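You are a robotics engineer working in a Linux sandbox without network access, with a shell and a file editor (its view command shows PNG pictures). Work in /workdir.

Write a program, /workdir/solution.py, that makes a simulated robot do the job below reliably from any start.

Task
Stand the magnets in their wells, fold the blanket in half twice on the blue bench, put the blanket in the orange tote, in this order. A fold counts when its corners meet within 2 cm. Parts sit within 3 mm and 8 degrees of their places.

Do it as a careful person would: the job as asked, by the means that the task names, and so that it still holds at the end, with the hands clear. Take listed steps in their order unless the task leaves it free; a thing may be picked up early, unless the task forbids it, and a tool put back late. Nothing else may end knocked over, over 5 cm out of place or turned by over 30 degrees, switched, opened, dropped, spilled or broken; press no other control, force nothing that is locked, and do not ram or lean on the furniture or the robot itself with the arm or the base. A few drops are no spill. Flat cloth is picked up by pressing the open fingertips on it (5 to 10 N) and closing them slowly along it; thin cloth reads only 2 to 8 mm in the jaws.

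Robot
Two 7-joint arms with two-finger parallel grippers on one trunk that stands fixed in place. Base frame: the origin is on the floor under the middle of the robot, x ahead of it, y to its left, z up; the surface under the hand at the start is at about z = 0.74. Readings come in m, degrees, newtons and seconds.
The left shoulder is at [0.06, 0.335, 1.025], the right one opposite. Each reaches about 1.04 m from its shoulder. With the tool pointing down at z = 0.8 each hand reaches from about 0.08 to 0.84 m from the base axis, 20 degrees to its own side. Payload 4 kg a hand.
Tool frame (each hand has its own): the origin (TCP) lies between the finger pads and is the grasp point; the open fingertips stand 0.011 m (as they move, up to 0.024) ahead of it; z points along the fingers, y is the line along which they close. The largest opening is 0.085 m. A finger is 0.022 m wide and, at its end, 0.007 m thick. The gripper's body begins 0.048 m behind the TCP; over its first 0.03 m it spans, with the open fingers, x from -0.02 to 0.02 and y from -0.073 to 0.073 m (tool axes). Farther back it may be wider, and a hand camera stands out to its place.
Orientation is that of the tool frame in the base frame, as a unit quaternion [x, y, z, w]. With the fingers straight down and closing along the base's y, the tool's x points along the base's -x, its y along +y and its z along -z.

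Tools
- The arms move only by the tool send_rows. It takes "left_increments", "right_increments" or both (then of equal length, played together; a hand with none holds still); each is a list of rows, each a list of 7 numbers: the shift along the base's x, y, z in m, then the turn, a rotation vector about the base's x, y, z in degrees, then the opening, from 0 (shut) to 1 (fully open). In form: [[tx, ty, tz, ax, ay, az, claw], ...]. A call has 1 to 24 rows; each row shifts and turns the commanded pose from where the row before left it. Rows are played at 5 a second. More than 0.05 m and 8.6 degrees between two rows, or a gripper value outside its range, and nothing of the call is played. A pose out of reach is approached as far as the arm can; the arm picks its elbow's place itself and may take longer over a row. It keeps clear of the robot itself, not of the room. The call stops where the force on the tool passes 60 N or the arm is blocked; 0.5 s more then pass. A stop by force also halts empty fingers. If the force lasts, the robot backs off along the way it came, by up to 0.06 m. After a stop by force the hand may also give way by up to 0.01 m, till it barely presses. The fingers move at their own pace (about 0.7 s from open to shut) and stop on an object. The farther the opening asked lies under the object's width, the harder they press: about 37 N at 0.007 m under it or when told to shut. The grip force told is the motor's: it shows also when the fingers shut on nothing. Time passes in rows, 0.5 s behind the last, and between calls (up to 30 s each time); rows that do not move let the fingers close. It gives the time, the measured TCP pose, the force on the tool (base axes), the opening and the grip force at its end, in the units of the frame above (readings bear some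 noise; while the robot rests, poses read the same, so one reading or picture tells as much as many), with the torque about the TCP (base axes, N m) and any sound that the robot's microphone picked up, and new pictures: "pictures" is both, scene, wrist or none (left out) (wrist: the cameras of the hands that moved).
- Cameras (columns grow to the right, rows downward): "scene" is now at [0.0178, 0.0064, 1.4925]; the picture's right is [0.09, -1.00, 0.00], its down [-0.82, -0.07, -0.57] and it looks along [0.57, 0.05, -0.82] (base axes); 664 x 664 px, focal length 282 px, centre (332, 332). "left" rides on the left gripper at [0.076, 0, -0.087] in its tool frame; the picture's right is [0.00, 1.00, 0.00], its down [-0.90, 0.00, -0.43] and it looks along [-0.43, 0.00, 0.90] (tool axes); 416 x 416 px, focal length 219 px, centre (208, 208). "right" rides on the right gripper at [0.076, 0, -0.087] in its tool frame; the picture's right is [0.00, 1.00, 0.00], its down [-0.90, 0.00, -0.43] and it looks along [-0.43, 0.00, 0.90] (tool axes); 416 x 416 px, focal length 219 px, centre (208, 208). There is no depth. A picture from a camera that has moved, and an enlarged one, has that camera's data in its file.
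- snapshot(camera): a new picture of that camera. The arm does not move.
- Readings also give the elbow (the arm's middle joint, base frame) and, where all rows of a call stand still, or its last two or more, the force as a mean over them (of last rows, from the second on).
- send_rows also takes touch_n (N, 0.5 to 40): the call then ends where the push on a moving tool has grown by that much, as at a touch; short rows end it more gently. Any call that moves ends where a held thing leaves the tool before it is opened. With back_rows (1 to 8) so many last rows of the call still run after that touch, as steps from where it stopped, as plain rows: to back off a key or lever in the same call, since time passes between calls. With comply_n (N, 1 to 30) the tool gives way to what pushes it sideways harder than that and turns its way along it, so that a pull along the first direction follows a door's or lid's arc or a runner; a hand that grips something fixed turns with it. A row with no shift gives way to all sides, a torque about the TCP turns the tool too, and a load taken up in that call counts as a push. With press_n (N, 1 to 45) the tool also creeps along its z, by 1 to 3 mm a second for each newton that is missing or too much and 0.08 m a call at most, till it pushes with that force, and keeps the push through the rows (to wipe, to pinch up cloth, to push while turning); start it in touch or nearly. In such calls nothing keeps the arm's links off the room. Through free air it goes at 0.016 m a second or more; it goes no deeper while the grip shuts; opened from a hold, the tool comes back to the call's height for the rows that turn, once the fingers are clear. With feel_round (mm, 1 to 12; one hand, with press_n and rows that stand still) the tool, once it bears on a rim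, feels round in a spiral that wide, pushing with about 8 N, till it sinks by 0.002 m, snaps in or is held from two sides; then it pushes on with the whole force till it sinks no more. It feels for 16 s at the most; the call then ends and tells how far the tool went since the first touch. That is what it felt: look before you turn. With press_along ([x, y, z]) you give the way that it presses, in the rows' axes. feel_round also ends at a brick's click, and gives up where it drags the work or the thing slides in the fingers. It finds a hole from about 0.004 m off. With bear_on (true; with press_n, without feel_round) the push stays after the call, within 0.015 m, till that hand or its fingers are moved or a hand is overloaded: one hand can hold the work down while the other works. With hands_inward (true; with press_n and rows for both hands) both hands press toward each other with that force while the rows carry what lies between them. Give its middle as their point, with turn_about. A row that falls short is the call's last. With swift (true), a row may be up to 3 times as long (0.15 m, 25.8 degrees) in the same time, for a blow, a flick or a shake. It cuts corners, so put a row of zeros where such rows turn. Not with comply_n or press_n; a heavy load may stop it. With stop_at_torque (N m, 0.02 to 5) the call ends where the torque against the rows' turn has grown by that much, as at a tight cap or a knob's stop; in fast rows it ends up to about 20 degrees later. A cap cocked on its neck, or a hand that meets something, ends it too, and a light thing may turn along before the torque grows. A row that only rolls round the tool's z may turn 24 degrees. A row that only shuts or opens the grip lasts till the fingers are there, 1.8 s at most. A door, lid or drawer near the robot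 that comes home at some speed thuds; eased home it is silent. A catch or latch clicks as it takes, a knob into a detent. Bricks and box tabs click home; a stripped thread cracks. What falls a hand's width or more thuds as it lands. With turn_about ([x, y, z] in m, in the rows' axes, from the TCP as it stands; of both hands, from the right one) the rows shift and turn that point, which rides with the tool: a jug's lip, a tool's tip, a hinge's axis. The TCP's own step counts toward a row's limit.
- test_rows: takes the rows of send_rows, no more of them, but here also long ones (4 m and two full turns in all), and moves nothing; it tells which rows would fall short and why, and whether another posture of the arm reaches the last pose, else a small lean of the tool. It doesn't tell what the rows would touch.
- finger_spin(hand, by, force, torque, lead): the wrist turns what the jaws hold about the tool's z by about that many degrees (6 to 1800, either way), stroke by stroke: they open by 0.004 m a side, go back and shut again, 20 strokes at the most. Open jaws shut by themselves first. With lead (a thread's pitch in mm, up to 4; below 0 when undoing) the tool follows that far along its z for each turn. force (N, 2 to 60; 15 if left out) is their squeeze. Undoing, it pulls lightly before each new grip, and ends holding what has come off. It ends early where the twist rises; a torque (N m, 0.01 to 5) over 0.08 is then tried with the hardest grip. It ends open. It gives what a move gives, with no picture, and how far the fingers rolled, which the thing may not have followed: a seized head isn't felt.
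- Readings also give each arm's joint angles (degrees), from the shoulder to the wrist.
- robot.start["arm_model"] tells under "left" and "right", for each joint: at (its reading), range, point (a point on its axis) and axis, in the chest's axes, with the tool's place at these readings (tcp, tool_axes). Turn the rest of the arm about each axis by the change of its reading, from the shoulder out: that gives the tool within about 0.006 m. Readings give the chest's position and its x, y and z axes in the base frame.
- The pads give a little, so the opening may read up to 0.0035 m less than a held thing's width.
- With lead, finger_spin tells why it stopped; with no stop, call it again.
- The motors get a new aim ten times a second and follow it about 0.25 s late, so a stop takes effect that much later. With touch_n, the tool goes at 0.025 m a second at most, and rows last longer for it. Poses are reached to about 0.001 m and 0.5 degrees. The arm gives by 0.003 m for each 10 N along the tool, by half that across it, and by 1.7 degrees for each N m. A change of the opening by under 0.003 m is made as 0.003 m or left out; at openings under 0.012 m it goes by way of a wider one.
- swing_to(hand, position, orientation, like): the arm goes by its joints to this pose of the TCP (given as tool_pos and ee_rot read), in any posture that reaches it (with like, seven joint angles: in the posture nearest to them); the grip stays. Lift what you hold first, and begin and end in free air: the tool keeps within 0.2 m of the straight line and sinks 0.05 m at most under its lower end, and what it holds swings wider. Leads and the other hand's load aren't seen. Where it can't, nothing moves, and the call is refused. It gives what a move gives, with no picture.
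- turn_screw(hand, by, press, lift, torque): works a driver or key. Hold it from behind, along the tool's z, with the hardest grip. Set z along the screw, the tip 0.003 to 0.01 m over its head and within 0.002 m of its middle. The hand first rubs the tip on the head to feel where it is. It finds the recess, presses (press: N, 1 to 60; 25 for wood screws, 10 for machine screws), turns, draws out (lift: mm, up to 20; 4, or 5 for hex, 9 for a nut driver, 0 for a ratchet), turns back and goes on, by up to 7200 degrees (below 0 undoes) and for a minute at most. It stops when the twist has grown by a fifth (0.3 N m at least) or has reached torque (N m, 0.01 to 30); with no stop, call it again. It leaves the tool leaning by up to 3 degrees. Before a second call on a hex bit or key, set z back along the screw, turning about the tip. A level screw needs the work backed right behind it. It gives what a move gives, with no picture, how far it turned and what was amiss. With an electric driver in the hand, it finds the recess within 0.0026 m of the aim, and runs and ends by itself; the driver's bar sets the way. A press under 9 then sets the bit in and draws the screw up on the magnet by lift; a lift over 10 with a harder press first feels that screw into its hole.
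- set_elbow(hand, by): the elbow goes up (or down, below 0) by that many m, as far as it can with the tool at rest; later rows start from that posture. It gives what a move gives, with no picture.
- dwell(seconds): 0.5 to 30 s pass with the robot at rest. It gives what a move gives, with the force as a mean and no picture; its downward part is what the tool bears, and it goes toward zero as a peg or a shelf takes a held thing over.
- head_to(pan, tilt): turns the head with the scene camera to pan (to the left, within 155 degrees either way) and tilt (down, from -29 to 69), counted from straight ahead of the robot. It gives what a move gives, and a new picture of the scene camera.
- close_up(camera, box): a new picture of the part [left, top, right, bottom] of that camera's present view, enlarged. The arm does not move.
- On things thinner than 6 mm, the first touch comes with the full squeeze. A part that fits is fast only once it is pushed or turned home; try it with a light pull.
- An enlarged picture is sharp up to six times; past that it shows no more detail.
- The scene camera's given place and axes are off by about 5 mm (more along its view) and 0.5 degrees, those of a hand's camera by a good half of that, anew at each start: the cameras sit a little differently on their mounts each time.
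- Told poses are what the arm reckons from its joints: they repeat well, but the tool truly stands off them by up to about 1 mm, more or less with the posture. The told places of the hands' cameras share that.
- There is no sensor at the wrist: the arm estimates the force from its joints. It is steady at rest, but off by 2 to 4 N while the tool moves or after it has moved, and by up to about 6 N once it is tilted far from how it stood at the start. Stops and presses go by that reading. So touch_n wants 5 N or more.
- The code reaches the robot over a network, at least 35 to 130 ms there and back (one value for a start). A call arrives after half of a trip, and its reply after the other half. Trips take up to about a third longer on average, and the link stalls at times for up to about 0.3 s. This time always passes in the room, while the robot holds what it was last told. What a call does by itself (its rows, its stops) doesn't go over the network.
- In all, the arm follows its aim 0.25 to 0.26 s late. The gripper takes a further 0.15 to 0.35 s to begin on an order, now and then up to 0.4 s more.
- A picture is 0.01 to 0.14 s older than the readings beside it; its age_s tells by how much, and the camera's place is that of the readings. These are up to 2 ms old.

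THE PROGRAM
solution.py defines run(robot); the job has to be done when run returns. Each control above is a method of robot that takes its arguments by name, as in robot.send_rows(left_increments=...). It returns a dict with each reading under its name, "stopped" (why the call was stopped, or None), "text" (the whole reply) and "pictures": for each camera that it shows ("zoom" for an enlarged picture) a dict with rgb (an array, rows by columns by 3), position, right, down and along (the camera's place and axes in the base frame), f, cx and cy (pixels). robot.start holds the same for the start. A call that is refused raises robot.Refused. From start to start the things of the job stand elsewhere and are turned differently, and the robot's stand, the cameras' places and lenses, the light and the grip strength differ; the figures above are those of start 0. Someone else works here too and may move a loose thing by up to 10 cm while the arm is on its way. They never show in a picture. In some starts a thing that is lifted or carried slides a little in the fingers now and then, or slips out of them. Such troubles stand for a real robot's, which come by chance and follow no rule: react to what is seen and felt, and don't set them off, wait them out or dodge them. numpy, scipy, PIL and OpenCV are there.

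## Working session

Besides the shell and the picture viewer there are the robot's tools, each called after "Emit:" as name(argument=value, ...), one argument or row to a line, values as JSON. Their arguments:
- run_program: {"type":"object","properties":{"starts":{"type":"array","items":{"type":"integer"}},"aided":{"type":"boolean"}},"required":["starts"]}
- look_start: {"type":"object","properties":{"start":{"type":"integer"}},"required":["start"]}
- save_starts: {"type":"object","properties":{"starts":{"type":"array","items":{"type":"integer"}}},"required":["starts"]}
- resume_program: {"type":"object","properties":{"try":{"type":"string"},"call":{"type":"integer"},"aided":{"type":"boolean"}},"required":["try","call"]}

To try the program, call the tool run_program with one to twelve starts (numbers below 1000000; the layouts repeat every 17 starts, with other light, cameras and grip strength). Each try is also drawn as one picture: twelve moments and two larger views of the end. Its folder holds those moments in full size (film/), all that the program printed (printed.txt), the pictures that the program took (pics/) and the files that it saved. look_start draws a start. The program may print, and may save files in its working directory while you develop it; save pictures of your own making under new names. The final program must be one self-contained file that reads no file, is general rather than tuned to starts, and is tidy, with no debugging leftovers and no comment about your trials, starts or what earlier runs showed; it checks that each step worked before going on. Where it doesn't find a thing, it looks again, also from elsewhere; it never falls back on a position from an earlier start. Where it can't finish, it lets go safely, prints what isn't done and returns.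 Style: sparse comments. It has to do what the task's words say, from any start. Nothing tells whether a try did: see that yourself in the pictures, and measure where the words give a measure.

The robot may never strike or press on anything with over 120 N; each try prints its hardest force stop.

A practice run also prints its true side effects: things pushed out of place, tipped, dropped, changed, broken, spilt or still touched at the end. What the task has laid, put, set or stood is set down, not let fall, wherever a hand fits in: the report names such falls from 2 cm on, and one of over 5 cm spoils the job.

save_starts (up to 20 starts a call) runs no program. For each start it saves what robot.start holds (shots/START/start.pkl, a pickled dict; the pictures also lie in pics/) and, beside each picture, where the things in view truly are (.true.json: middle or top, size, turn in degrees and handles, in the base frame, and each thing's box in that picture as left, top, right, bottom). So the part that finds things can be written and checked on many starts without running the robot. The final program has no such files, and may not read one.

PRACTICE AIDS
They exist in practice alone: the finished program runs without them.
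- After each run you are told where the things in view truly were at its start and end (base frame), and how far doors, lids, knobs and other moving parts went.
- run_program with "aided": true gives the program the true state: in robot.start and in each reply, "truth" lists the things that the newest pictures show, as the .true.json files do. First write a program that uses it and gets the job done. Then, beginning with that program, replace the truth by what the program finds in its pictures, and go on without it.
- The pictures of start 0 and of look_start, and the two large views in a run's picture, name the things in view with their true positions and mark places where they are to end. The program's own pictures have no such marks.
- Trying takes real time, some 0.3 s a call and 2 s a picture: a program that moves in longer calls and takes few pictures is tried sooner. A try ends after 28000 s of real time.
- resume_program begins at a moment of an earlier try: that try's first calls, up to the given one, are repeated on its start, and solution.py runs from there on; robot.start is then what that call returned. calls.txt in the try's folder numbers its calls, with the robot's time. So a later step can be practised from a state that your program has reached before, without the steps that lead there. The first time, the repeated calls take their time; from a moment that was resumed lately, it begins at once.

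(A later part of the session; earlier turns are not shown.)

```bash
cd /workdir && cat dev/cloth.py
```

```text
# ---------------------------------------------------------------- the blanket: shapes

SHORT, LONG = 0.355, 0.475
DIAGONAL = math.hypot(SHORT, LONG)
JAWS, INSET, BEND, FOUR_PLIES = 0.058, 0.026, 0.003, 0.0034
RIDGE, LOOP, ROLL = 0.02, 0.053, 0.038  # cloth in the fingers: first fold, second fold, packet


def shortfall(opening):
    """How far the open fingertips stand behind the shut ones."""
    return 0.0134 * (opening / STROKE) ** 2.7


def trail(f, sign, length, taken, clear=0.025, last=0.015):
    """Stations that draw a hanging piece out flat round a frame's origin; `taken` of its length is in the fingers."""
    hang = length - taken
    path = ((-0.07, hang + clear), (0.07, hang - 0.055), (hang - 0.011, last + 0.026), (hang - 0.005, last))
    return [f.shifted(sign * (a - length / 2), up) for a, up in path]


def haul(edge, hang):
    """Stations that lower a hanging piece before the bench's edge and draw it up over that."""
    return [edge.shifted(a, up) for a, up in ((-0.04, hang + 0.04), (-0.04, 0.04), (0.02, 0.03), (hang + 0.03, 0.015))]


def haul_flaps(edge):
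    """The same for the two free corners that hang from the diagonal."""
    return [edge.shifted(a, up) for a, up in ((0.15, 0.34), (-0.07, 0.33), (-0.07, 0.11), (0.05, 0.1), (0.29, 0.09))]


def crease(corners, trust=(1, 1)):
    """The line that best mirrors each side's two corners onto each other, and the width across."""
    left, right = corners.mean(1)
    f = line(left, right)

    def misfit(x):
        g = Frame(f(x[0]), f.az + x[1])
        return [t * e for t, (a, b) in zip(trust, corners) for e in ((a + b - 2 * g.origin) @ g.ahead, (a - b) @ g.left)]

    shift, turn = optimize.least_squares(misfit, [0, 0], x_scale=[0.001, 0.2], gtol=1e-14).x
    return Frame(f(shift), f.az + turn), norm(left - right)


def crossing(f, g):
    """Where the crosswise axes of two frames meet."""
    return f(0, g.local(f.origin)[0] / -(f.left @ g.ahead))


class Outline:
    """The blanket as one picture shows it, laid onto the bench top."""
    CELL = 0.0015

    def __init__(self, view, bench, centre, radius=0.45, z=TOP + 0.002):
        cells = grid(at(centre, z), radius, self.CELL)
        warm, green = view.sample((view.r - view.b) / (view.r + view.b), cells), view.sample(view.g / view.r, cells, 1)
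        cloth = (warm > 0.06) & (green > 0.68) & (view.sample(view.r, cells) > 35) & (bench.read(bench.space, cells) > -0.03)
        ring = next(iter(rings(ndimage.binary_opening(cloth, np.ones((3, 3))))), None)
        if ring is None or cv2.contourArea(ring) * self.CELL ** 2 < 0.001:
            raise Setback('the blanket is not in view')
        self.view = view
        self.inside = at(cells[filled(ring, cloth)], TOP)
        self.rim = at(cells[ring[:, 1], ring[:, 0]], TOP)
        backdrop = ndimage.binary_dilation((warm < -0.04) | (green < 0.62), np.ones((3, 3)), 4)
        self.clear = self.rim[backdrop[ring[:, 1], ring[:, 0]]]
        self.centre = self.inside.mean(0)

    def lobe(self, point, radius=0.04):
        """The share of a disc round a rim point that is cloth, and the way into the cloth."""
        near = self.inside[norm(self.inside - point) < radius]
        return len(near) * self.CELL ** 2 / (math.pi * radius ** 2), unit(near.mean(0) - point)

    def corner(self, toward):
        """The corner that stands out most that way, the way into it, and whether it lies flat and square."""
        index = (self.rim @ toward).argmax()
        tip = self.rim[index]
        ring = np.roll(self.rim, -index, 0)
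        a, b = line(ring[30], ring[4]), line(ring[-30], ring[-4])
        if abs(a.left @ b.left) < 0.35 and self.view.shows(tip) and norm(crossing(a, b) - tip) < 0.008:
            return crossing(a, b), unit(a.left + b.left), True
        return tip, self.lobe(tip)[1], False

    def edge(self, f, offsets, reach=0.04):
        """The straight edge near a frame's crosswise axis between two offsets, and how far the rim strays from it."""
        ahead, left = f.local(self.clear)
        near = (abs(ahead) < reach) & (left > min(offsets)) & (left < max(offsets))
        if near.sum() * self.CELL < 0.03:
            raise Setback('an edge of the blanket is not where it should be')
        fit = optimize.least_squares(lambda x: x[0] + x[1] * left[near] - ahead[near], [np.median(ahead[near]), 0],
                                     x_scale=[0.001, 0.01], loss='soft_l1', f_scale=0.001, gtol=1e-14)
        return Frame(f(fit.x[0]), f.az - math.degrees(fit.x[1])), np.percentile(abs(fit.fun), 90)

    def corners(self, az):
        """Where the four edges meet, by side (left, right) and end (ahead, behind), and how ragged the edges are."""
        centre, _, turn = cv2.minAreaRect(self.rim[:, :2].astype(np.float32))
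        edges = []
        for quarter in (0, 180, 90, -90):
            f = Frame(np.r_[centre, TOP], az + wrap(4 * (turn - az)) / 4 + quarter)
            ahead, left = f.local(self.rim)
            edges.append(self.edge(f.shifted(ahead.max()), 0.75 * np.array([left.min(), left.max()])))
        frames, strays = zip(*edges)
        return np.array([[crossing(side, end) for end in frames[:2]] for side in frames[2:]]), np.array(strays)


# ---------------------------------------------------------------- the blanket: where to work

class Layout:
    """Chooses places and hand poses that both arms reach with ease."""

    def __init__(self, bench):
        self.bench = bench
        self.tails = {h: self.plan_tail(h) for h in HANDS}
        self.flaps = self.plan_flaps()
        self.sheet = self.plan_sheet()

    def frames(self, footprint, turns, count=400):
        """Frames in which the points (ahead, left, margin) lie on free bench."""
        spots = self.bench.spots
        every = Frame(np.repeat(spots, len(turns), 0), np.tile(turns, len(spots)))
        lack = np.max([margin - self.bench.room(every(a, s)) for a, s, margin in footprint], 0)
        fitting = np.flatnonzero(lack <= max(np.sort(lack)[10], 0))
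        near = norm(every.origin[fitting, :2]) < norm(every.origin[fitting, :2]).min() + 0.2
        return every[np.random.default_rng(0).permutation(fitting[near])[:count]]

    def plan_tail(self, holder):
        """Where one hand trails the lowest end over the bench for the other, and its poses on that way."""
        taker = OTHER[holder]
        turns = self.bench.front.az + SIDE[holder] * np.arange(30, 151, 15)
        f = self.frames([(-0.12, 0, 0.09), (0.1, 0, 0.11), (0.3, 0, 0.08)], turns)
        track = [easiest(holder, f(a, 0, up), tilt=45, tilts=(0, 90)) for a, up in ((-0.12, 0.62), (0.13, 0.43), (0.38, 0.27))]
        cost = sum(c + self.hazard({holder: q, taker: resting(taker, self.bench.middle)}) for q, c in track)
        for a in (0, 0.17):
            q, c = choices(taker, f(a), f.az, 10, (-20, 40))
            cost += (c + self.hazard({taker: q, holder: track[-1][0][:, None]})).min(-1)
        return f[cost.argmin()], [q[cost.argmin()] for q, _ in track]

    def plan_flaps(self):
        """Where at the bench's edge the blanket is drawn up when it hangs from its diagonal."""
        edge = self.bench.edge(0.23)
        middle = np.maximum(0.28 - self.bench.room(edge(0.29)), 0)
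        return edge[(self.effort(self.abreast(haul_flaps(edge), DIAGONAL - 0.07)) + 20 * middle).argmin()]

    def plan_sheet(self):
        """Where to draw the blanket out flat, toward the robot."""
        turns = self.bench.front.az + np.arange(-120, 121, 7.5)
        turns = turns[abs(wrap(turns - heading(self.bench.middle) / 2)) < 70]
        f = self.frames([(a * LONG / 2, s * SHORT / 2, 0.02) for s in (1, 0, -1) for a in (1.2, 0.3, -0.3, -1)], turns)
        cost = self.effort(self.spreading(f, SHORT - 0.07)) + 2 * self.astride(f, SHORT)[1]
        return f[(cost + abs(f.az - self.bench.front.az) / 200).argmin()]

    def hazard(self, poses):
        """A cost for hands that come near each other or the things on the bench."""
        low = sum(np.maximum(0.01 - self.bench.headroom(balls(h, poses[h])[..., 1:8, :], RADII[1:8]), 0) for h in HANDS)
        return (np.maximum(0.06 - clearance(poses), 0) / 0.04) ** 2 + (low / 0.01) ** 2

    def pair(self, options):
        """The best of both hands' choices taken together, and its cost."""
        (a, left), (b, right) = (options[h] for h in HANDS)
        cost = left[..., :, None] + right[..., None, :] + self.hazard({'left': a[..., :, None, :], 'right': b[..., None, :, :]})
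        cost = cost.reshape(left.shape[:-1] + (-1,))
        i, j = np.divmod(cost.argmin(-1), right.shape[-1])
        return {'left': pick(a, i), 'right': pick(b, j)}, cost.min(-1)

    def effort(self, track):
        """A quick estimate of a track's cost."""
        return sum(sum(c.min(-1) for _, c in options.values())
                   + np.minimum(self.hazard({h: pick(q, c.argmin(-1)) for h, (q, c) in options.items()}), 1)
                   for options in track)

    def astride(self, f, width):
        """The best poses for pinching the two ends of a crease, and their cost."""
        turns, leans = np.repeat([-90, 90], 7), np.tile(np.arange(-20, 41, 10), 2)
        q = {h: pose(f(0, SIDE[h] * (width / 2 - INSET))[..., None, :], f.az[..., None] + turns, leans) for h in HANDS}
        return self.pair({h: (q[h], strain(h, q[h]) + ((leans - 5) / 60) ** 2) for h in HANDS})

    def abreast(self, stations, width):
        """Both hands' choices at each station, side by side and turned a little toward each other."""
        for g in stations:
            up = g.origin[..., 2].max() - TOP
            yield {h: choices(h, g(0, SIDE[h] * width / 2), g.az - SIDE[h] * 30, 10, (-30, 55 + 90 * up), 45)
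                   for h in HANDS}

    def spreading(self, f, width):
        return self.abreast(trail(f, -1, LONG, 0.03, last=0.02), width)

    def track(self, start, grips, stations):
        """Both hands' choices on the way that lifts a pinched line and takes it through the stations."""
        width = norm(grips['left'][:3] - grips['right'][:3])
        first = stations[0]
        lift = [Frame(at(start.origin + s * (first.origin - start.origin), TOP + r * (first.origin[..., 2] - TOP + 0.02)),
                      start.az + s * wrap(first.az - start.az)) for s, r in ((0.05, 0.5), (0.2, 1), (0.6, 1))]
        for g in lift + stations:
            up = g.origin[..., 2].max() - TOP
            options = {h: choices(h, g(0, SIDE[h] * width / 2), q[3] + g.az - start.az, q[4], (-20, 40 + 100 * up),
                                  roll=45 if up < 0.035 else 60) for h, q in grips.items()}
            yield {h: (q, cost + ((q[..., 4] - grips[h][4]) / 50) ** 2) for h, (q, cost) in options.items()}

    def into_tote(self, place, start, sign, length):
        """Stations that lay the packet across the tote."""
        f = Frame(place.origin, place.az + math.copysign(90, wrap(start.az - place.az)))
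        return trail(f.shifted(sign * 0.006, FLOOR), sign, length, ROLL, clear=0.05)

    def plan_folds(self, start, place):
        """Where at the bench's edge the first fold is drawn up; the second crease, and the way the packet is drawn."""
        edge, hang = self.bench.edge(SHORT / 2 + 0.02), LONG / 2 - RIDGE
        hauling = self.effort(self.track(start, self.astride(start, SHORT)[0], haul(edge, hang))) + norm(edge.origin - start.origin)
        plans = []
        for turn, sign in itertools.product((90, -90), (1, -1)):
            creases = Frame(edge(0.03 + LONG / 4), edge.az + turn)
            cost = hauling + sum(3 * self.astride(creases.shifted(sign * a), LONG / 2)[1] for a in (0, 0.08))
            f = creases[cost.argmin()]
            packing = self.track(f, self.astride(f, LONG / 2)[0], self.into_tote(place, f, sign, SHORT / 2))
            plans.append((cost.min() + sum(self.pair(options)[1] for options in packing), haul(edge[cost.argmin()], hang), f, sign))
        print('packing', [(round(float(c), 1), float(f.az), s) for c, _, f, s in plans])
        return min(plans, key=lambda plan: plan[0])[1:]


# ---------------------------------------------------------------- the blanket: handling

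class Blanket:
    def __init__(self, arms, bench, bed):
        self.arms, self.bench, self.layout = arms, bench, Layout(bench)
        self.bed = bed
        self.whereabouts = bench.heap

    def place(self):
        """The middle of the tote's large compartment."""
        return self.bench.tote.shifted(self.bed)

    def check_hold(self, *hands):
        if not all(self.arms.holds(h) for h in hands or HANDS):
            raise Setback('the blanket slipped out')

    def gather(self, poses, wide, narrow=0.012, above=0.04, drift=np.zeros(3)):
        """Presses the open fingertips on the cloth and draws them together along it; the hands go by drift meanwhile."""
        arms = self.arms
        for h in poses:
            arms.claw[h] = wide / STROKE
        arms.glide({h: [moved(q, (up + 0.00018 * abs(q[4])) * UP) for up in (above, 0.007 - shortfall(wide))]
                    for h, q in poses.items()})
        count = round((wide - narrow) / 0.006)
        widths = np.linspace(wide, narrow, count + 1)
        shifts = drift / count - 0.6 * np.diff(shortfall(widths))[:, None] * UP
        for rows in ([[0] * 6 + [wide / STROKE]] * 4, np.c_[shifts, np.zeros((count, 3)), widths[1:] / STROKE]):
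            arms.play({h: rows for h in poses}, press_n=8, press_along=[0, 0, -1])
        for h in poses:
            arms.claw[h] = narrow / STROKE
        print('pinch', [(arms.gap(h), arms.now[h + '_ft_force'][2]) for h in poses])

    def ease_off(self):
        self.arms.play({h: [[0, 0, 0.007, 0, 0, 0, self.arms.claw[h]]] for h in HANDS})

    def has_all_plies(self):
        self.arms.grip(HANDS, 0)
        print('pinch', [(self.arms.gap(h), self.arms.now[h + '_grasp_force']) for h in HANDS])
        return min(map(self.arms.gap, HANDS)) > FOUR_PLIES

    def lift(self, *hands):
        """Lifts what was pinched off the bench; tells whether it came along."""
        self.arms.play({h: [[0, 0, 0.012, 0, 0, 0, 0]] * 2 + [[0] * 7] for h in hands})
        return all(self.arms.holds(h) for h in hands)

    def pinch(self, hand, q, opening):
        self.gather({hand: q}, opening)
        self.arms.grip([hand], 0)
        return self.lift(hand)

    def beside(self, hand, q, cost):
        """The best of a hand's choices, with the other hand where it is."""
        cost = cost + self.layout.hazard({hand: q, OTHER[hand]: self.arms.pose(OTHER[hand])})
        return q.reshape(-1, 6)[cost.argmin()]

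    def carry(self, station, width):
        """Lifts both hands a little and brings them side by side."""
        goals = self.layout.pair(next(self.layout.abreast([station], width)))[0]
        self.arms.glide({h: [moved(self.arms.pose(h), 0.08 * UP), goals[h]] for h in HANDS})
        self.check_hold()

    def follow(self, track):
        """Lets the hanging piece come to rest, and lays it down through the last three stations."""
        track = [self.layout.pair(options)[0] for options in track]
        for part, step, rest in ((track[:-3], 0.04, 3), (track[-3:], 0.028, 0)):
            self.arms.glide({h: [p[h] for p in part] for h in HANDS}, step=step, rest=rest)
            print('follow', [self.arms.gap(h) for h in HANDS])
            self.check_hold()

    def sweep_off(self, ahead, opening=0.026, rise=0.0):
        """Opens the fingers and brushes the gathered cloth down ahead of them."""
        arms = self.arms
        arms.grip(HANDS, opening)
        steps = (0.006 * UP + ahead / 3, (0.008 + rise) * UP + ahead, 0.08 * UP + ahead)
        arms.glide({h: [moved(arms.pose(h), d) for d in steps] for h in HANDS}, step=0.02)

    def span(self):
        return norm(self.arms.tip('left') - self.arms.tip('right'))

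    def stretch(self, most):
        """Draws the hands apart until the cloth is taut; gives the span."""
        arms = self.arms
        between = arms.tip('left') - arms.tip('right')
        more = max(most - norm(between), 0.004) / 2 * unit(between)
        arms.glide({h: [moved(arms.pose(h), SIDE[h] * more)] for h in HANDS}, step=0.01, ease=False, touch_n=7)
        print('stretch', self.span())
        self.check_hold()
        return self.span()

    def put_down(self):
        """Sets whatever is held down on the free bench, and opens the hands."""
        arms = self.arms
        holders = [h for h in HANDS if arms.holds(h)]
        try:
            if holders:
                self.whereabouts = self.layout.flaps(0.25)
            if len(holders) == 2:
                for up in (0.45, 0.06):
                    self.carry(self.layout.flaps.shifted(0.25, up), min(self.span(), 0.3))
            elif holders:
                hand, = holders
                arms.withdraw(OTHER[hand])
                arms.go(hand, *(easiest(hand, at(spot, TOP + up), tilts=(-20, 40 + 100 * up))[0]
                                for spot, up in ((arms.tip(hand), 0.55), (self.whereabouts, 0.55), (self.whereabouts, 0.06))))
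        except Setback:
            pass
        arms.grip(HANDS, max(JAWS, *map(arms.gap, HANDS)))
        arms.rise(*HANDS)

    # From the heap to a short edge

    def take_any(self):
        """Pinches the heap at its most pointed end."""
        for attempt in range(4):
            outline = self.inspect(self.whereabouts, 0.33)
            self.whereabouts = outline.centre
            rim = outline.rim[::8]
            lobes = [outline.lobe(p) for p in rim]
            spots = rim + (0.03 + 0.012 * attempt) * np.array([inward for _, inward in lobes])
            hand = nearer(outline.centre)
            q, cost = easiest(hand, spots, swing=30)
            cost += 3 * np.array([share for share, _ in lobes]) - 2 * norm(rim - outline.centre)
            cost += (self.bench.read(self.bench.space, q) < 0.04) + 3 * (abs(self.bench.tote.outside(q)) < 0.05)
            self.arms.reach({hand: moved(q[cost.argmin()], 0.12 * UP)})
            if self.pinch(hand, q[cost.argmin()], JAWS + 0.008 * attempt):
                return hand
        raise Setback('could not pick up the blanket')

    def peek(self, hand, point):
        """The outline round a point, as the free hand sees it."""
        self.arms.claw[hand] = 1.0
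        self.arms.rise(hand, z=TOP + 0.1)
        return Outline(self.arms.view_from(hand, self.beside(hand, *sightings(hand, point))), self.bench, point, 0.3)

    def pinch_end(self, hand, point, headings, opening):
        """Pinches with the low edges of the fingertips astride a point."""
        q = self.beside(hand, *choices(hand, np.tile(point, (len(headings), 1)), np.array(headings), 10, (-20, 40), 30))
        return self.pinch(hand, moved(q, 0.011 * np.sign(q[4]) * at(axes(q)[0], 0)), opening)

    def take_tail(self, holder):
        """Lets the blanket hang, trails its lowest end over the bench, and pinches that with the other hand."""
        arms, taker = self.arms, OTHER[holder]
        f, track = self.layout.tails[holder]
        arms.withdraw(taker)
        arms.go(holder, easiest(holder, at(arms.tip(holder), track[0][2]), tilt=45, tilts=(0, 90))[0], track[0], rest=3)
        self.whereabouts = f(0.1)
        self.check_hold(holder)
        arms.go(holder, *track[1:], step=0.035)
        for attempt in range(3):
            self.check_hold(holder)
            tip, inward, square = self.peek(taker, f(0.08)).corner(-f.ahead)
            print('tail', f.local(tip), heading(inward) - f.az, square)
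            if self.pinch_end(taker, tip + (0.03 + 0.01 * attempt) * inward, heading(inward) + [0, 180], 0.044 + 0.01 * attempt):
                return
        raise Setback('could not pinch the trailing end')

    def hold_diagonal(self, holder):
        """Hand over hand, by the lowest end, until two opposite corners are held; gives the hand that took first."""
        for _ in range(4):
            self.take_tail(holder)
            self.carry(self.layout.flaps.shifted(0.22, 0.22), min(self.span(), 0.42))
            if self.stretch(DIAGONAL) > DIAGONAL - 0.095:
                return holder
            holder = OTHER[holder]
        raise Setback('found no two opposite corners')

    def take_flap(self, keeper):
        """Lays the two free corners on the bench, and changes one hand over to the one next to the keeper."""
        arms, f, picker = self.arms, self.layout.flaps, OTHER[keeper]
        self.follow(self.layout.abreast(haul_flaps(f), self.span() - 0.02))
        self.whereabouts = f(0.2)
        arms.grip([picker], STROKE)
        for _ in range(2):
            outline = self.peek(picker, f(0.1, SIDE[keeper] * 0.04))
            corners = [outline.corner(way(f.az + 180 - SIDE[keeper] * turn)) for turn in (20, 35, 5, 50)]
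            print('flap', [(np.round(f.local(tip), 3), square, round(apart(tip, arms.tip(keeper)), 3)) for tip, _, square in corners])
            corners = [(tip, inward) for tip, inward, square in corners
                       if square and 0.6 * SHORT < apart(tip, arms.tip(keeper)) < SHORT - 0.01]
            if not corners:
                break
            tip, inward = corners[0]
            if self.pinch_end(picker, tip + 0.03 * inward, [heading(inward)], 0.04):
                return True
        return False

    def hold_short_edge(self, holder):
        """Works toward two corners of a short edge that were both pinched as flat flaps, so that no pleat is held."""
        neat = None
        for _ in range(6):
            first = self.hold_diagonal(holder)
            keeper = first if first == neat else OTHER[first]
            if not self.take_flap(keeper):
                holder, neat = keeper, None
                continue
            if first == neat:
                self.carry(self.layout.sheet.shifted(0, 0.5), min(self.span(), SHORT - 0.12))
                if SHORT - 0.12 < self.stretch(SHORT) < SHORT - 0.02:
                    return
            holder = neat = OTHER[keeper]
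        raise Setback('could not get hold of a short edge')

    # Folding

    def inspect(self, centre, height, z=TOP + 0.002):
        """The outline from above, by the hand that gets there more easily."""
        hand = nearer(at(centre, TOP + height))
        view = self.arms.view_at(hand, eye(hand, centre - 0.05 * way(outward(hand, centre)), height))
        return Outline(view, self.bench, centre, z=z)

    def measure(self, f, length, width, z=TOP + 0.002):
        """The corners of the piece, which must lie flat and be of the given size."""
        self.whereabouts = f.origin
        corners, strays = self.inspect(f.origin, 0.1 + 0.45 * max(length, width), z).corners(f.az)
        lengths, widths = norm(corners[:, 0] - corners[:, 1]) - length, norm(corners[0] - corners[1]) - width
        print('size', 1000 * lengths, 1000 * widths, 1000 * strays, corners[..., :2].ravel())
        if max(abs(lengths).max(), abs(widths).max()) > 0.03:
            raise Setback('the blanket does not lie as it should')
        return corners

    def spread(self):
        """From a held short edge to a blanket that lies flat; gives its corners."""
        f = self.layout.sheet
        self.follow(self.layout.spreading(f, self.span() - 0.008))
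        self.sweep_off(-0.03 * f.ahead, 0.04)
        corners = self.measure(f, LONG, SHORT)
        corners[:, 1] = corners[:, 0] + LONG * unit(corners[:, 1] - corners[:, 0])
        return corners

    def hover(self, f, width, height):
        """Takes both hands over the ends of a line; gives the outlines that they see."""
        reply = self.arms.reach({h: moved(q, height * UP) for h, q in self.layout.astride(f, width)[0].items()}, 'wrist')
        return [Outline(self.arms.look(h, reply), self.bench, f.origin, 0.35) for h in HANDS]

    def refine(self, corners, ends):
        """The corners again, each side's as the hand over that side sees the given ends."""
        f, width = crease(corners)
        corners = corners.copy()
        for side, outline in enumerate(self.hover(f, width, 0.6 * norm(corners[0, 0] - corners[0, 1]) - 0.08)):
            inward = np.array([0.02, 0.11]) * (2 * side - 1)
            try:
                shifts = [outline.edge(Frame(corners[side, end], f.az), inward, 0.015)[0].origin - corners[side, end] for end in ends]
            except Setback:
                continue
            print('refine', side, [round(1000 * s @ f.ahead, 1) for s in shifts])
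            corners[side] += shifts
        return corners

    def take_along(self, stations):
        """Lifts the pinched line, so that the plies hang together, and lays them down through the stations."""
        grips = {h: self.arms.pose(h) for h in HANDS}
        if not self.lift(*HANDS):
            raise Setback('could not pinch the crease')
        self.follow(self.layout.track(line(*(at(grips[h][:3], TOP) for h in HANDS)), grips, stations))

    def fold_once(self, corners):
        """Folds the long way, by the crease; gives the plan for the second fold."""
        f, width = crease(self.refine(corners, [0]))
        stations, second, sign = self.layout.plan_folds(f, self.place())
        self.gather(self.layout.astride(f, width)[0], 0.042)
        self.arms.grip(HANDS, 0)
        self.take_along(stations)
        self.sweep_off(0.03 * stations[0].ahead)
        return self.measure(second, SHORT, LONG / 2), sign

    def fold_again(self, corners, sign):
        """Folds across the first fold; the ridge is gathered tall, so that the jaws hold both plies below its top."""
        arms = self.arms
        opener = HANDS[int((corners[0, 0] - corners[1, 0]) @ self.bench.ahead > 0)]
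        f, width = crease(self.refine(corners, [0, 1]), [1 if h == opener else 0.4 for h in HANDS])
        grips = self.layout.astride(f.shifted(-sign * BEND), width)[0]
        self.gather(grips, 0.076, 0.03)
        self.ease_off()
        arms.grip(HANDS, 0.076)
        self.gather(grips, 0.076, 0.022, above=0.003)
        self.ease_off()
        if not self.has_all_plies():
            raise Setback('could not pinch both plies')
        packet = f.shifted(sign * 0.02)
        self.take_along(trail(packet, sign, SHORT / 2, LOOP))
        self.sweep_off(0.03 * sign * f.ahead, 0.035, 0.02)
        return packet

    def take_packet(self, f, sign):
        """One finger of each hand holds the packet down, and the other rolls its crease up against that."""
        for _ in range(3):
            corners = self.measure(f, SHORT / 2 - 0.008, LONG / 2)
            ends = corners[:, int(sign > 0)]
            f, width = line(*corners.mean(1)), norm(ends[0] - ends[1])
            grips = self.layout.astride(line(*ends).shifted(sign * (0.124 + 0.031)), width)[0]
            for q in grips.values():
                q[5] = -2 * sign * (axes(q)[1] @ f.ahead)
            self.arms.reach({h: moved(q, 0.07 * UP) for h, q in grips.items()})
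            self.gather(grips, 0.062, 0.016, drift=-0.023 * sign * f.ahead)
            if self.has_all_plies():
                return f
            self.sweep_off(0.03 * sign * f.ahead, 0.035, 0.02)
        raise Setback('could not pick up the folded blanket')

    def put_away(self, packet, sign):
        stations = self.layout.into_tote(self.place(), self.take_packet(packet, sign), sign, SHORT / 2)
        self.take_along(stations)
        self.sweep_off(0.02 * sign * stations[0].ahead, 0.035, 0.02)
        self.measure(Frame(self.place().origin, stations[0].az), SHORT / 2 - 0.008, LONG / 2, TOP + FLOOR + 0.002)

    def fold_and_store(self, corners):
        corners, sign = self.fold_once(corners)
        self.bench.tote = survey_tote(self.arms, self.bench.tote)[0]
        self.put_away(self.fold_again(corners, sign), sign)
```

```bash
cd /workdir && cat dev/room.py dev/t28.py dev/dbg.py build.sh dev/chk_plan2.py dev/resume.py dev/t12.py
```

```text
# ---------------------------------------------------------------- the tote and the bench

RIM, FLOOR = 0.032, 0.004


class Tote(Frame):
    """The tote's middle and long axis, as one view shows them."""

    def __init__(self, view, az):
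        ring = next(iter(rings(view.orange())), None)
        if ring is None:
            raise Setback('the tote is not in view')
        rim = view.ground(ring, TOP + RIM)
        centre, size, turn = cv2.minAreaRect(rim[:, :2].astype(np.float32))
        self.width, self.length = sorted(size)
        if not 0.12 < self.width < self.length < 0.6:
            raise Setback('the tote is not in view')
        turn += 90 * (size[0] < size[1])
        super().__init__(np.r_[centre, TOP], az + wrap(2 * (turn - az)) / 2)
        hull = cv2.contourArea(cv2.convexHull(rim[:, :2].astype(np.float32)))
        self.whole = view.shows(rim, 3).all() and hull > 0.94 * self.width * self.length

    def outside(self, points):
        """How far points lie outside the rim."""
        ahead, left = self.local(points)
        return np.maximum(abs(ahead) - self.length / 2, abs(left) - self.width / 2)

    def divider(self, well):
        """Where along the tote the wall behind the row of wells stands."""
        ahead = self.local(well)[0]
        return 2 * ahead - math.copysign(self.length / 2, ahead)


def sight_tote(arms):
    """The tote as the scene camera shows it."""
    view = arms.look('scene')
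    pan = float(heading(view.axes[2]))
    for turn in (35, -35, 70, -70, 0):
        try:
            return Tote(view, pan)
        except Setback:
            view = arms.look('scene', arms.call('head_to', pan=pan + turn, tilt=50))
    raise Setback('the tote was not found')


def survey_tote(arms, tote):
    """The tote and a view of it from above."""
    hand = nearer(tote(0, 0, 0.33))
    for back, aside in ((0.1, 0), (0.12, 0), (0.15, 0.06), (0.15, -0.06), (0.05, 0)):
        spot = tote.origin - back * way(outward(hand, tote.origin)) + aside * tote.left
        arms.rise(*HANDS, z=TOP + 0.08)
        view = arms.view_at(hand, eye(hand, spot, 0.3))
        try:
            tote = Tote(view, tote.az)
        except Setback:
            arms.reach({})
            tote = sight_tote(arms)
            continue
        print('tote', tote.origin, tote.az, tote.length, tote.width, tote.whole)
        if tote.whole and norm(tote.origin - spot) < back + 0.06:
            return tote, view
    raise Setback('got no clear view of the tote')


class Bench:
    """A map of the blue bench: its near edge, the blanket's place, and the room round that."""
    CELL, RADIUS = 0.005, 0.9

    def __init__(self, views, centre, tote):
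        self.tote = tote
        self.cells = cells = grid(at(centre, TOP), self.RADIUS, self.CELL)
        blue = ndimage.binary_opening(np.any([v.sample(v.pale_blue(), cells) > 0.5 for v in views], 0), iterations=2)
        if not blue.any():
            raise Setback('the bench is not in view')
        ring = rings(ndimage.binary_closing(blue, iterations=4))[0]
        hull = filled(cv2.convexHull(ring), blue)
        yellow = np.any([v.sample(v.yellow(), cells) > 0.5 for v in views], 0) & hull & ~blue
        heap = next(iter(rings(ndimage.binary_opening(yellow, iterations=2))), None)
        if heap is None:
            raise Setback('the blanket is not in view')
        heap = filled(heap, blue)
        self.heap = cells[heap].mean(0)
        free = (blue | ndimage.binary_dilation(heap, iterations=4)) & hull
        free = ~ndimage.binary_opening(~free, iterations=2, border_value=1) | (tote.outside(cells) < 0.03) & hull
        self.space = self.CELL * (ndimage.distance_transform_edt(free) - ndimage.distance_transform_edt(~free) - 2)
        self.clutter = self.CELL * ndimage.distance_transform_edt(~ndimage.binary_opening(hull & ~free, iterations=3))
        self.front = self.near_edge(ring)
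        self.ahead = self.front.ahead
        self.depth = self.front.local(cells[hull])[0].max()
        spots = cells[::3, ::3].reshape(-1, 3)
        self.spots = spots[(self.room(spots) > 0.012) & (norm(spots - self.heap) < 0.55)]
        self.middle = self.spots[self.room(self.spots).argmax()]

    def near_edge(self, ring):
        rim = self.cells[ring[:, 1], ring[:, 0]]
        corners = cv2.approxPolyDP(cv2.convexHull(ring), 3, True)[:, 0]
        corners = self.cells[corners[:, 1], corners[:, 0]]
        sides = [line(a, b) for a, b in zip(corners, np.roll(corners, 1, 0))]
        sides = [Frame(f.origin, f.az + 180 * (f.local(self.heap)[0] < 0)) for f in sides]
        f = max(sides, key=lambda f: (f.origin @ f.ahead > 0) * (abs(f.local(rim)[0]) < 0.015).sum())
        ahead, left = f.local(rim[abs(f.local(rim)[0]) < 0.02])
        slope, offset = np.polyfit(left, ahead, 1)
        return Frame(f(offset + 2 * self.CELL), wrap(f.az - math.degrees(slope)))

    def read(self, field, points):
        index = (points[..., :2] - self.cells[0, 0, :2]) / self.CELL
        values = ndimage.map_coordinates(field, index.reshape(-1, 2).T, order=1, mode='nearest')
        return values.reshape(index.shape[:-1])

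    def room(self, points):
        """How far points lie from anything that is not free bench."""
        return np.minimum(self.read(self.space, points), self.tote.outside(points))

    def headroom(self, centres, radii):
        """How far some balls keep from what stands on the bench and from the wall behind it."""
        outside = self.tote.outside(centres)
        floor = np.where(abs(outside) < 0.7 * radii + 0.004, RIM + 0.004, (outside < 0) * 0.008)
        floor = np.where(self.read(self.clutter, centres) < radii, 0.13, floor)
        wall = self.depth - 0.05 - self.front.local(centres)[0]
        return (np.minimum(centres[..., 2] - TOP - floor, wall) - radii).min(-1)

    def edge(self, margin):
        """Frames along the near edge that have free bench to both sides."""
        along = self.front.local(self.heap)[1] + np.arange(-0.5, 0.5, 0.01)[:, None]
        room = np.min([self.room(self.front(a, along + s * margin)) for a in (0.04, 0.14, 0.24) for s in (-1, 0, 1)], 0)
        along = along[room >= min(room.max(), 0.004)]
        return Frame(self.front(0, along), np.full(len(along), self.front.az))


def line(left, right):
    return Frame((left + right) / 2, heading(left - right) - 90)


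def survey_bench(arms, tote):
    """Maps the bench from the head and both hands."""
    reply = arms.reach({}, pictures='both')
    bench = Bench([arms.look(camera, reply) for camera in ('scene', *HANDS)], arms.focus, tote)
    arms.focus = bench.middle
    return bench

def run(robot):
    robot = Spy(robot)
    try:
        arms = Arms(robot)
        for h in HANDS: arms.swing(h, arms.rest_pose(h))
        for h in HANDS: arms.look(h)
        tote = survey_tote(arms, sight_tote(arms))[0]
        b = Blanket(arms, survey_bench(arms, tote), 0.0275)
        for attempt in range(3):
            try:
                b.hold_short_edge(b.take_any())
                print('STAGE edge', arms.now['time'])
                corners = b.spread()
                print('STAGE flat', arms.now['time'])
                b.fold_and_store(corners)
                print('STAGE done', arms.now['time'])
                arms.reach({})
                break
            except Setback as e:
                print('SETBACK', e, arms.now['time'], '<'.join(x.name for x in _tb.extract_tb(e.__traceback__)[::-1]))
                arms.look('scene')
                if arms.now['time'] > 200: break
                b.put_down()
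    except Exception:
        print(_tb.format_exc())
        arms.look('scene')


import time as _time, traceback as _tb, builtins as _bi, json as _json
np.set_printoptions(precision=4, suppress=True, linewidth=220, legacy='1.25')
_LOG = open('log.txt', 'w', buffering=1)
def print(*a):
    _LOG.write('## ' + ' '.join(map(str, a)) + '\n')
    if a[0] in ('size', 'follow', 'pinch', 'stretch') and _SPY and 'blanket' in _SPY[0].truth:
        c = _SPY[0].corners(); d = [int(1000 * norm(c[i] - c[j])) for i, j in ((0, 1), (1, 2), (2, 3), (3, 0), (0, 2), (1, 3))]
        rel = np.round(1000 * (c - c.mean(0))).astype(int).tolist() if max(d) < 80 else np.round(1000 * (c - [0, 0, TOP])).astype(int).tolist()
        _LOG.write(f'##      TRUE {d} {rel} top {_SPY[0].truth["blanket"]["top_z"]}\n')
_SPY = []

class Spy:
    def __init__(s, robot):
        _SPY.append(s); s.r = robot; s.start = robot.start; s.Refused = robot.Refused; s.n = 0; s.truth = {}; s.note(robot.start); s.t0 = _time.time(); s.last = None
    def note(s, r):
        for t in r.get('truth') or []: s.truth[t['name']] = t
    def corners(s): return np.array(s.truth['blanket']['own_corners'])
    def __getattr__(s, name):
        def f(**k):
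            r = getattr(s.r, name)(**k); s.n += 1; s.note(r)
            who = '<'.join(x.name for x in _tb.extract_stack()[::-1] if x.name not in ('f', 'call', 'play', 'glide', 'go', '<module>', 'run', '<listcomp>', '<dictcomp>'))
            who = '<'.join(who.split('<')[:3])
            line = f'[{s.n}] {name} {who} t={r.get("time")} real={_time.time()-s.t0:.0f} {"+".join(r.get("pictures") or {})}'
            if 'time' in r:
                for h in HANDS:
                    if h + '_increments' in k or k.get('hand') == h:
                        tip = np.array(r[h + '_tool_pos']) + Rotation.from_quat(r[h + '_ee_rot']).apply([0, 0, TIP])
                        line += f' | {h[0]} {tip} F{r[h+"_ft_force"]} gap {r[h+"_finger_gap"]} g{r[h+"_grasp_force"]} q{np.round(r[h+"_joint angles"]).astype(int)}'
            _LOG.write(line + '\n')
            for l in r['text'].split('\n'):
                if not l.startswith(('left_', 'right_', 'time', 'chest', 'head pan', 'left joints', 'right joints', 'taken', 'stops so far')): _LOG.write('     > ' + l[:200] + '\n')
            if 'blanket' in s.truth and s.truth['blanket']['own_corners'] != s.last:
                s.last = s.truth['blanket']['own_corners']
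                _LOG.write(f'     c {s.last} open {s.truth["blanket"]["lies_open"]} top {s.truth["blanket"]["top_z"]}\n')
            return r
        return f
#!/bin/sh
cat dev/core.py dev/room.py dev/magnets.py dev/cloth.py dev/dbg.py dev/resume.py ${1:-dev/t1.py} > solution.py && python3 -m py_compile solution.py
exec(open('/workdir/dev/off.py').read()); exec(open('/workdir/dev/resume.py').read())
np.set_printoptions(precision=2,suppress=True,linewidth=200,legacy='1.25')
class R: start={}
def show(name,tr):
    print('  ',name,'clr',np.array([clearance(p) for p in tr]),'head',np.array([min(bench.headroom(balls(h,p[h])[1:8],RADII[1:8]) for h in HANDS) for p in tr]))
    for h in HANDS: print('      ',h[0],' '.join('%.2f/%.2f(%d,%d,%d)'%(norm(joints(h,p[h])[0]-SHOULDER[h]),apart(joints(h,p[h])[0],SHOULDER[h]),wrap(p[h][3]-outward(h,joints(h,p[h])[0])),p[h][4],p[h][5])+'!'*int(strain(h,p[h])>1) for p in tr))
for s in map(int,sys.argv[1:] or [2,3,4,15,1,7,9]):
    T={t['name']:t for t in truth(s)}['tote']
    _,bench=resumed(R,T['centre'][:2],wrap(T['yaw']+90.0)); t=time.time(); tote=bench.tote
    L=Layout(bench); uv=lambda f: (np.array(tote.local(f.origin)), float(wrap(f.az-tote.az)))
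    print('=====',s,'flaps',uv(L.flaps),'sheet',uv(L.sheet),'%.1fs'%(time.time()-t))
    go=lambda tr:[L.pair(o)[0] for o in tr]
    def beside(h,q,c,o): return {h:q.reshape(-1,6)[(c+L.hazard({h:q,OTHER[h]:o})).argmin()],OTHER[h]:o}
    for h in HANDS:
        f,tr=L.tails[h]; k=OTHER[h]
        show('tail %s %s'%(h,uv(f)),[{h:q,k:resting(k,bench.middle)} for q in tr]+[beside(k,*sightings(k,f(0.08)),tr[-1])]+[beside(k,*choices(k,np.tile(f(a),(2,1)),f.az+np.array([0,180]),10,(-20,40),30),tr[-1]) for a in (0,0.17)])
    f=L.flaps; tr=go(L.abreast([f.shifted(0.22,0.22)]+haul_flaps(f),0.53)); ex=[]
    for k in HANDS:
        p=OTHER[k]; ex+=[beside(p,*sightings(p,f(0.1,SIDE[k]*0.04)),tr[-1][k]), beside(p,*choices(p,f(0.1,SIDE[k]*0.08),f.az,10,(-20,40),30),tr[-1][k])]
    show('flaps',tr+ex)
    show('spread',go(L.spreading(L.sheet,0.28)))


def resumed(robot, centre=(0.52, -0.265), az=0.0, claw=1.0):
    arms = Arms.__new__(Arms); arms.robot = robot; arms.now = robot.start; arms.claw = {h: claw for h in HANDS}; arms.gain = {}; arms.shift = {}
    tote = Tote.__new__(Tote); Frame.__init__(tote, np.array([*centre, TOP]), az); tote.length, tote.width = 0.345, 0.228
    bench = Bench.__new__(Bench); bench.tote = tote
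    bench.cells = cells = grid(tote(0.1, 0.4), Bench.RADIUS, Bench.CELL)
    u, v = tote.local(cells)
    bench.space = np.minimum.reduce([u + 0.21, 0.42 - u, v + 0.21, 0.71 - v]); bench.clutter = np.maximum(0.71 - v, 0)
    bench.heap = tote(0.05, 0.42); bench.front = Frame(tote(-0.21, 0.3), az); bench.ahead = bench.front.ahead; bench.depth = 0.63
    spots = cells[::3, ::3].reshape(-1, 3)
    bench.spots = spots[(bench.room(spots) > 0.012) & (norm(spots - bench.heap) < 0.55)]
    bench.middle = bench.spots[bench.room(bench.spots).argmax()]
    arms.focus = bench.middle
    return arms, bench

mm = lambda x: np.round(1000 * np.array(x)).astype(int).tolist()
def state(robot, arms, name, g):
    c = robot.corners(); d = c - c.mean(0)
    print(name, mm(np.c_[d @ g.ahead, d @ g.left, d[:, 2]]), 'worst', mm(max(norm(p - q) for p in c for q in c)), 'mid', mm(c.mean(0)), [arms.gap(h) for h in HANDS], robot.truth['blanket']['top_z'], robot.truth['blanket']['lies_open'])

def run(robot):
    robot = Spy(robot)
    try:
        arms = Arms(robot)
        for h in HANDS: arms.swing(h, arms.rest_pose(h))
        for h in HANDS: arms.look(h)
        m = Magnets(arms, sight_tote(arms))
        print('rough', m.tote.origin, m.tote.az, m.tote.length, m.tote.width, robot.truth.get('tote'))
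        print('RESULT', m.stand())
        bench = survey_bench(arms, m.tote)
        print('bench', bench.front.az, m.tote.local(bench.front.origin), m.tote.local(bench.middle), bench.room(bench.middle), m.tote.local(bench.heap))
    except Exception:
        print(_tb.format_exc())
        arms.look('scene')
```

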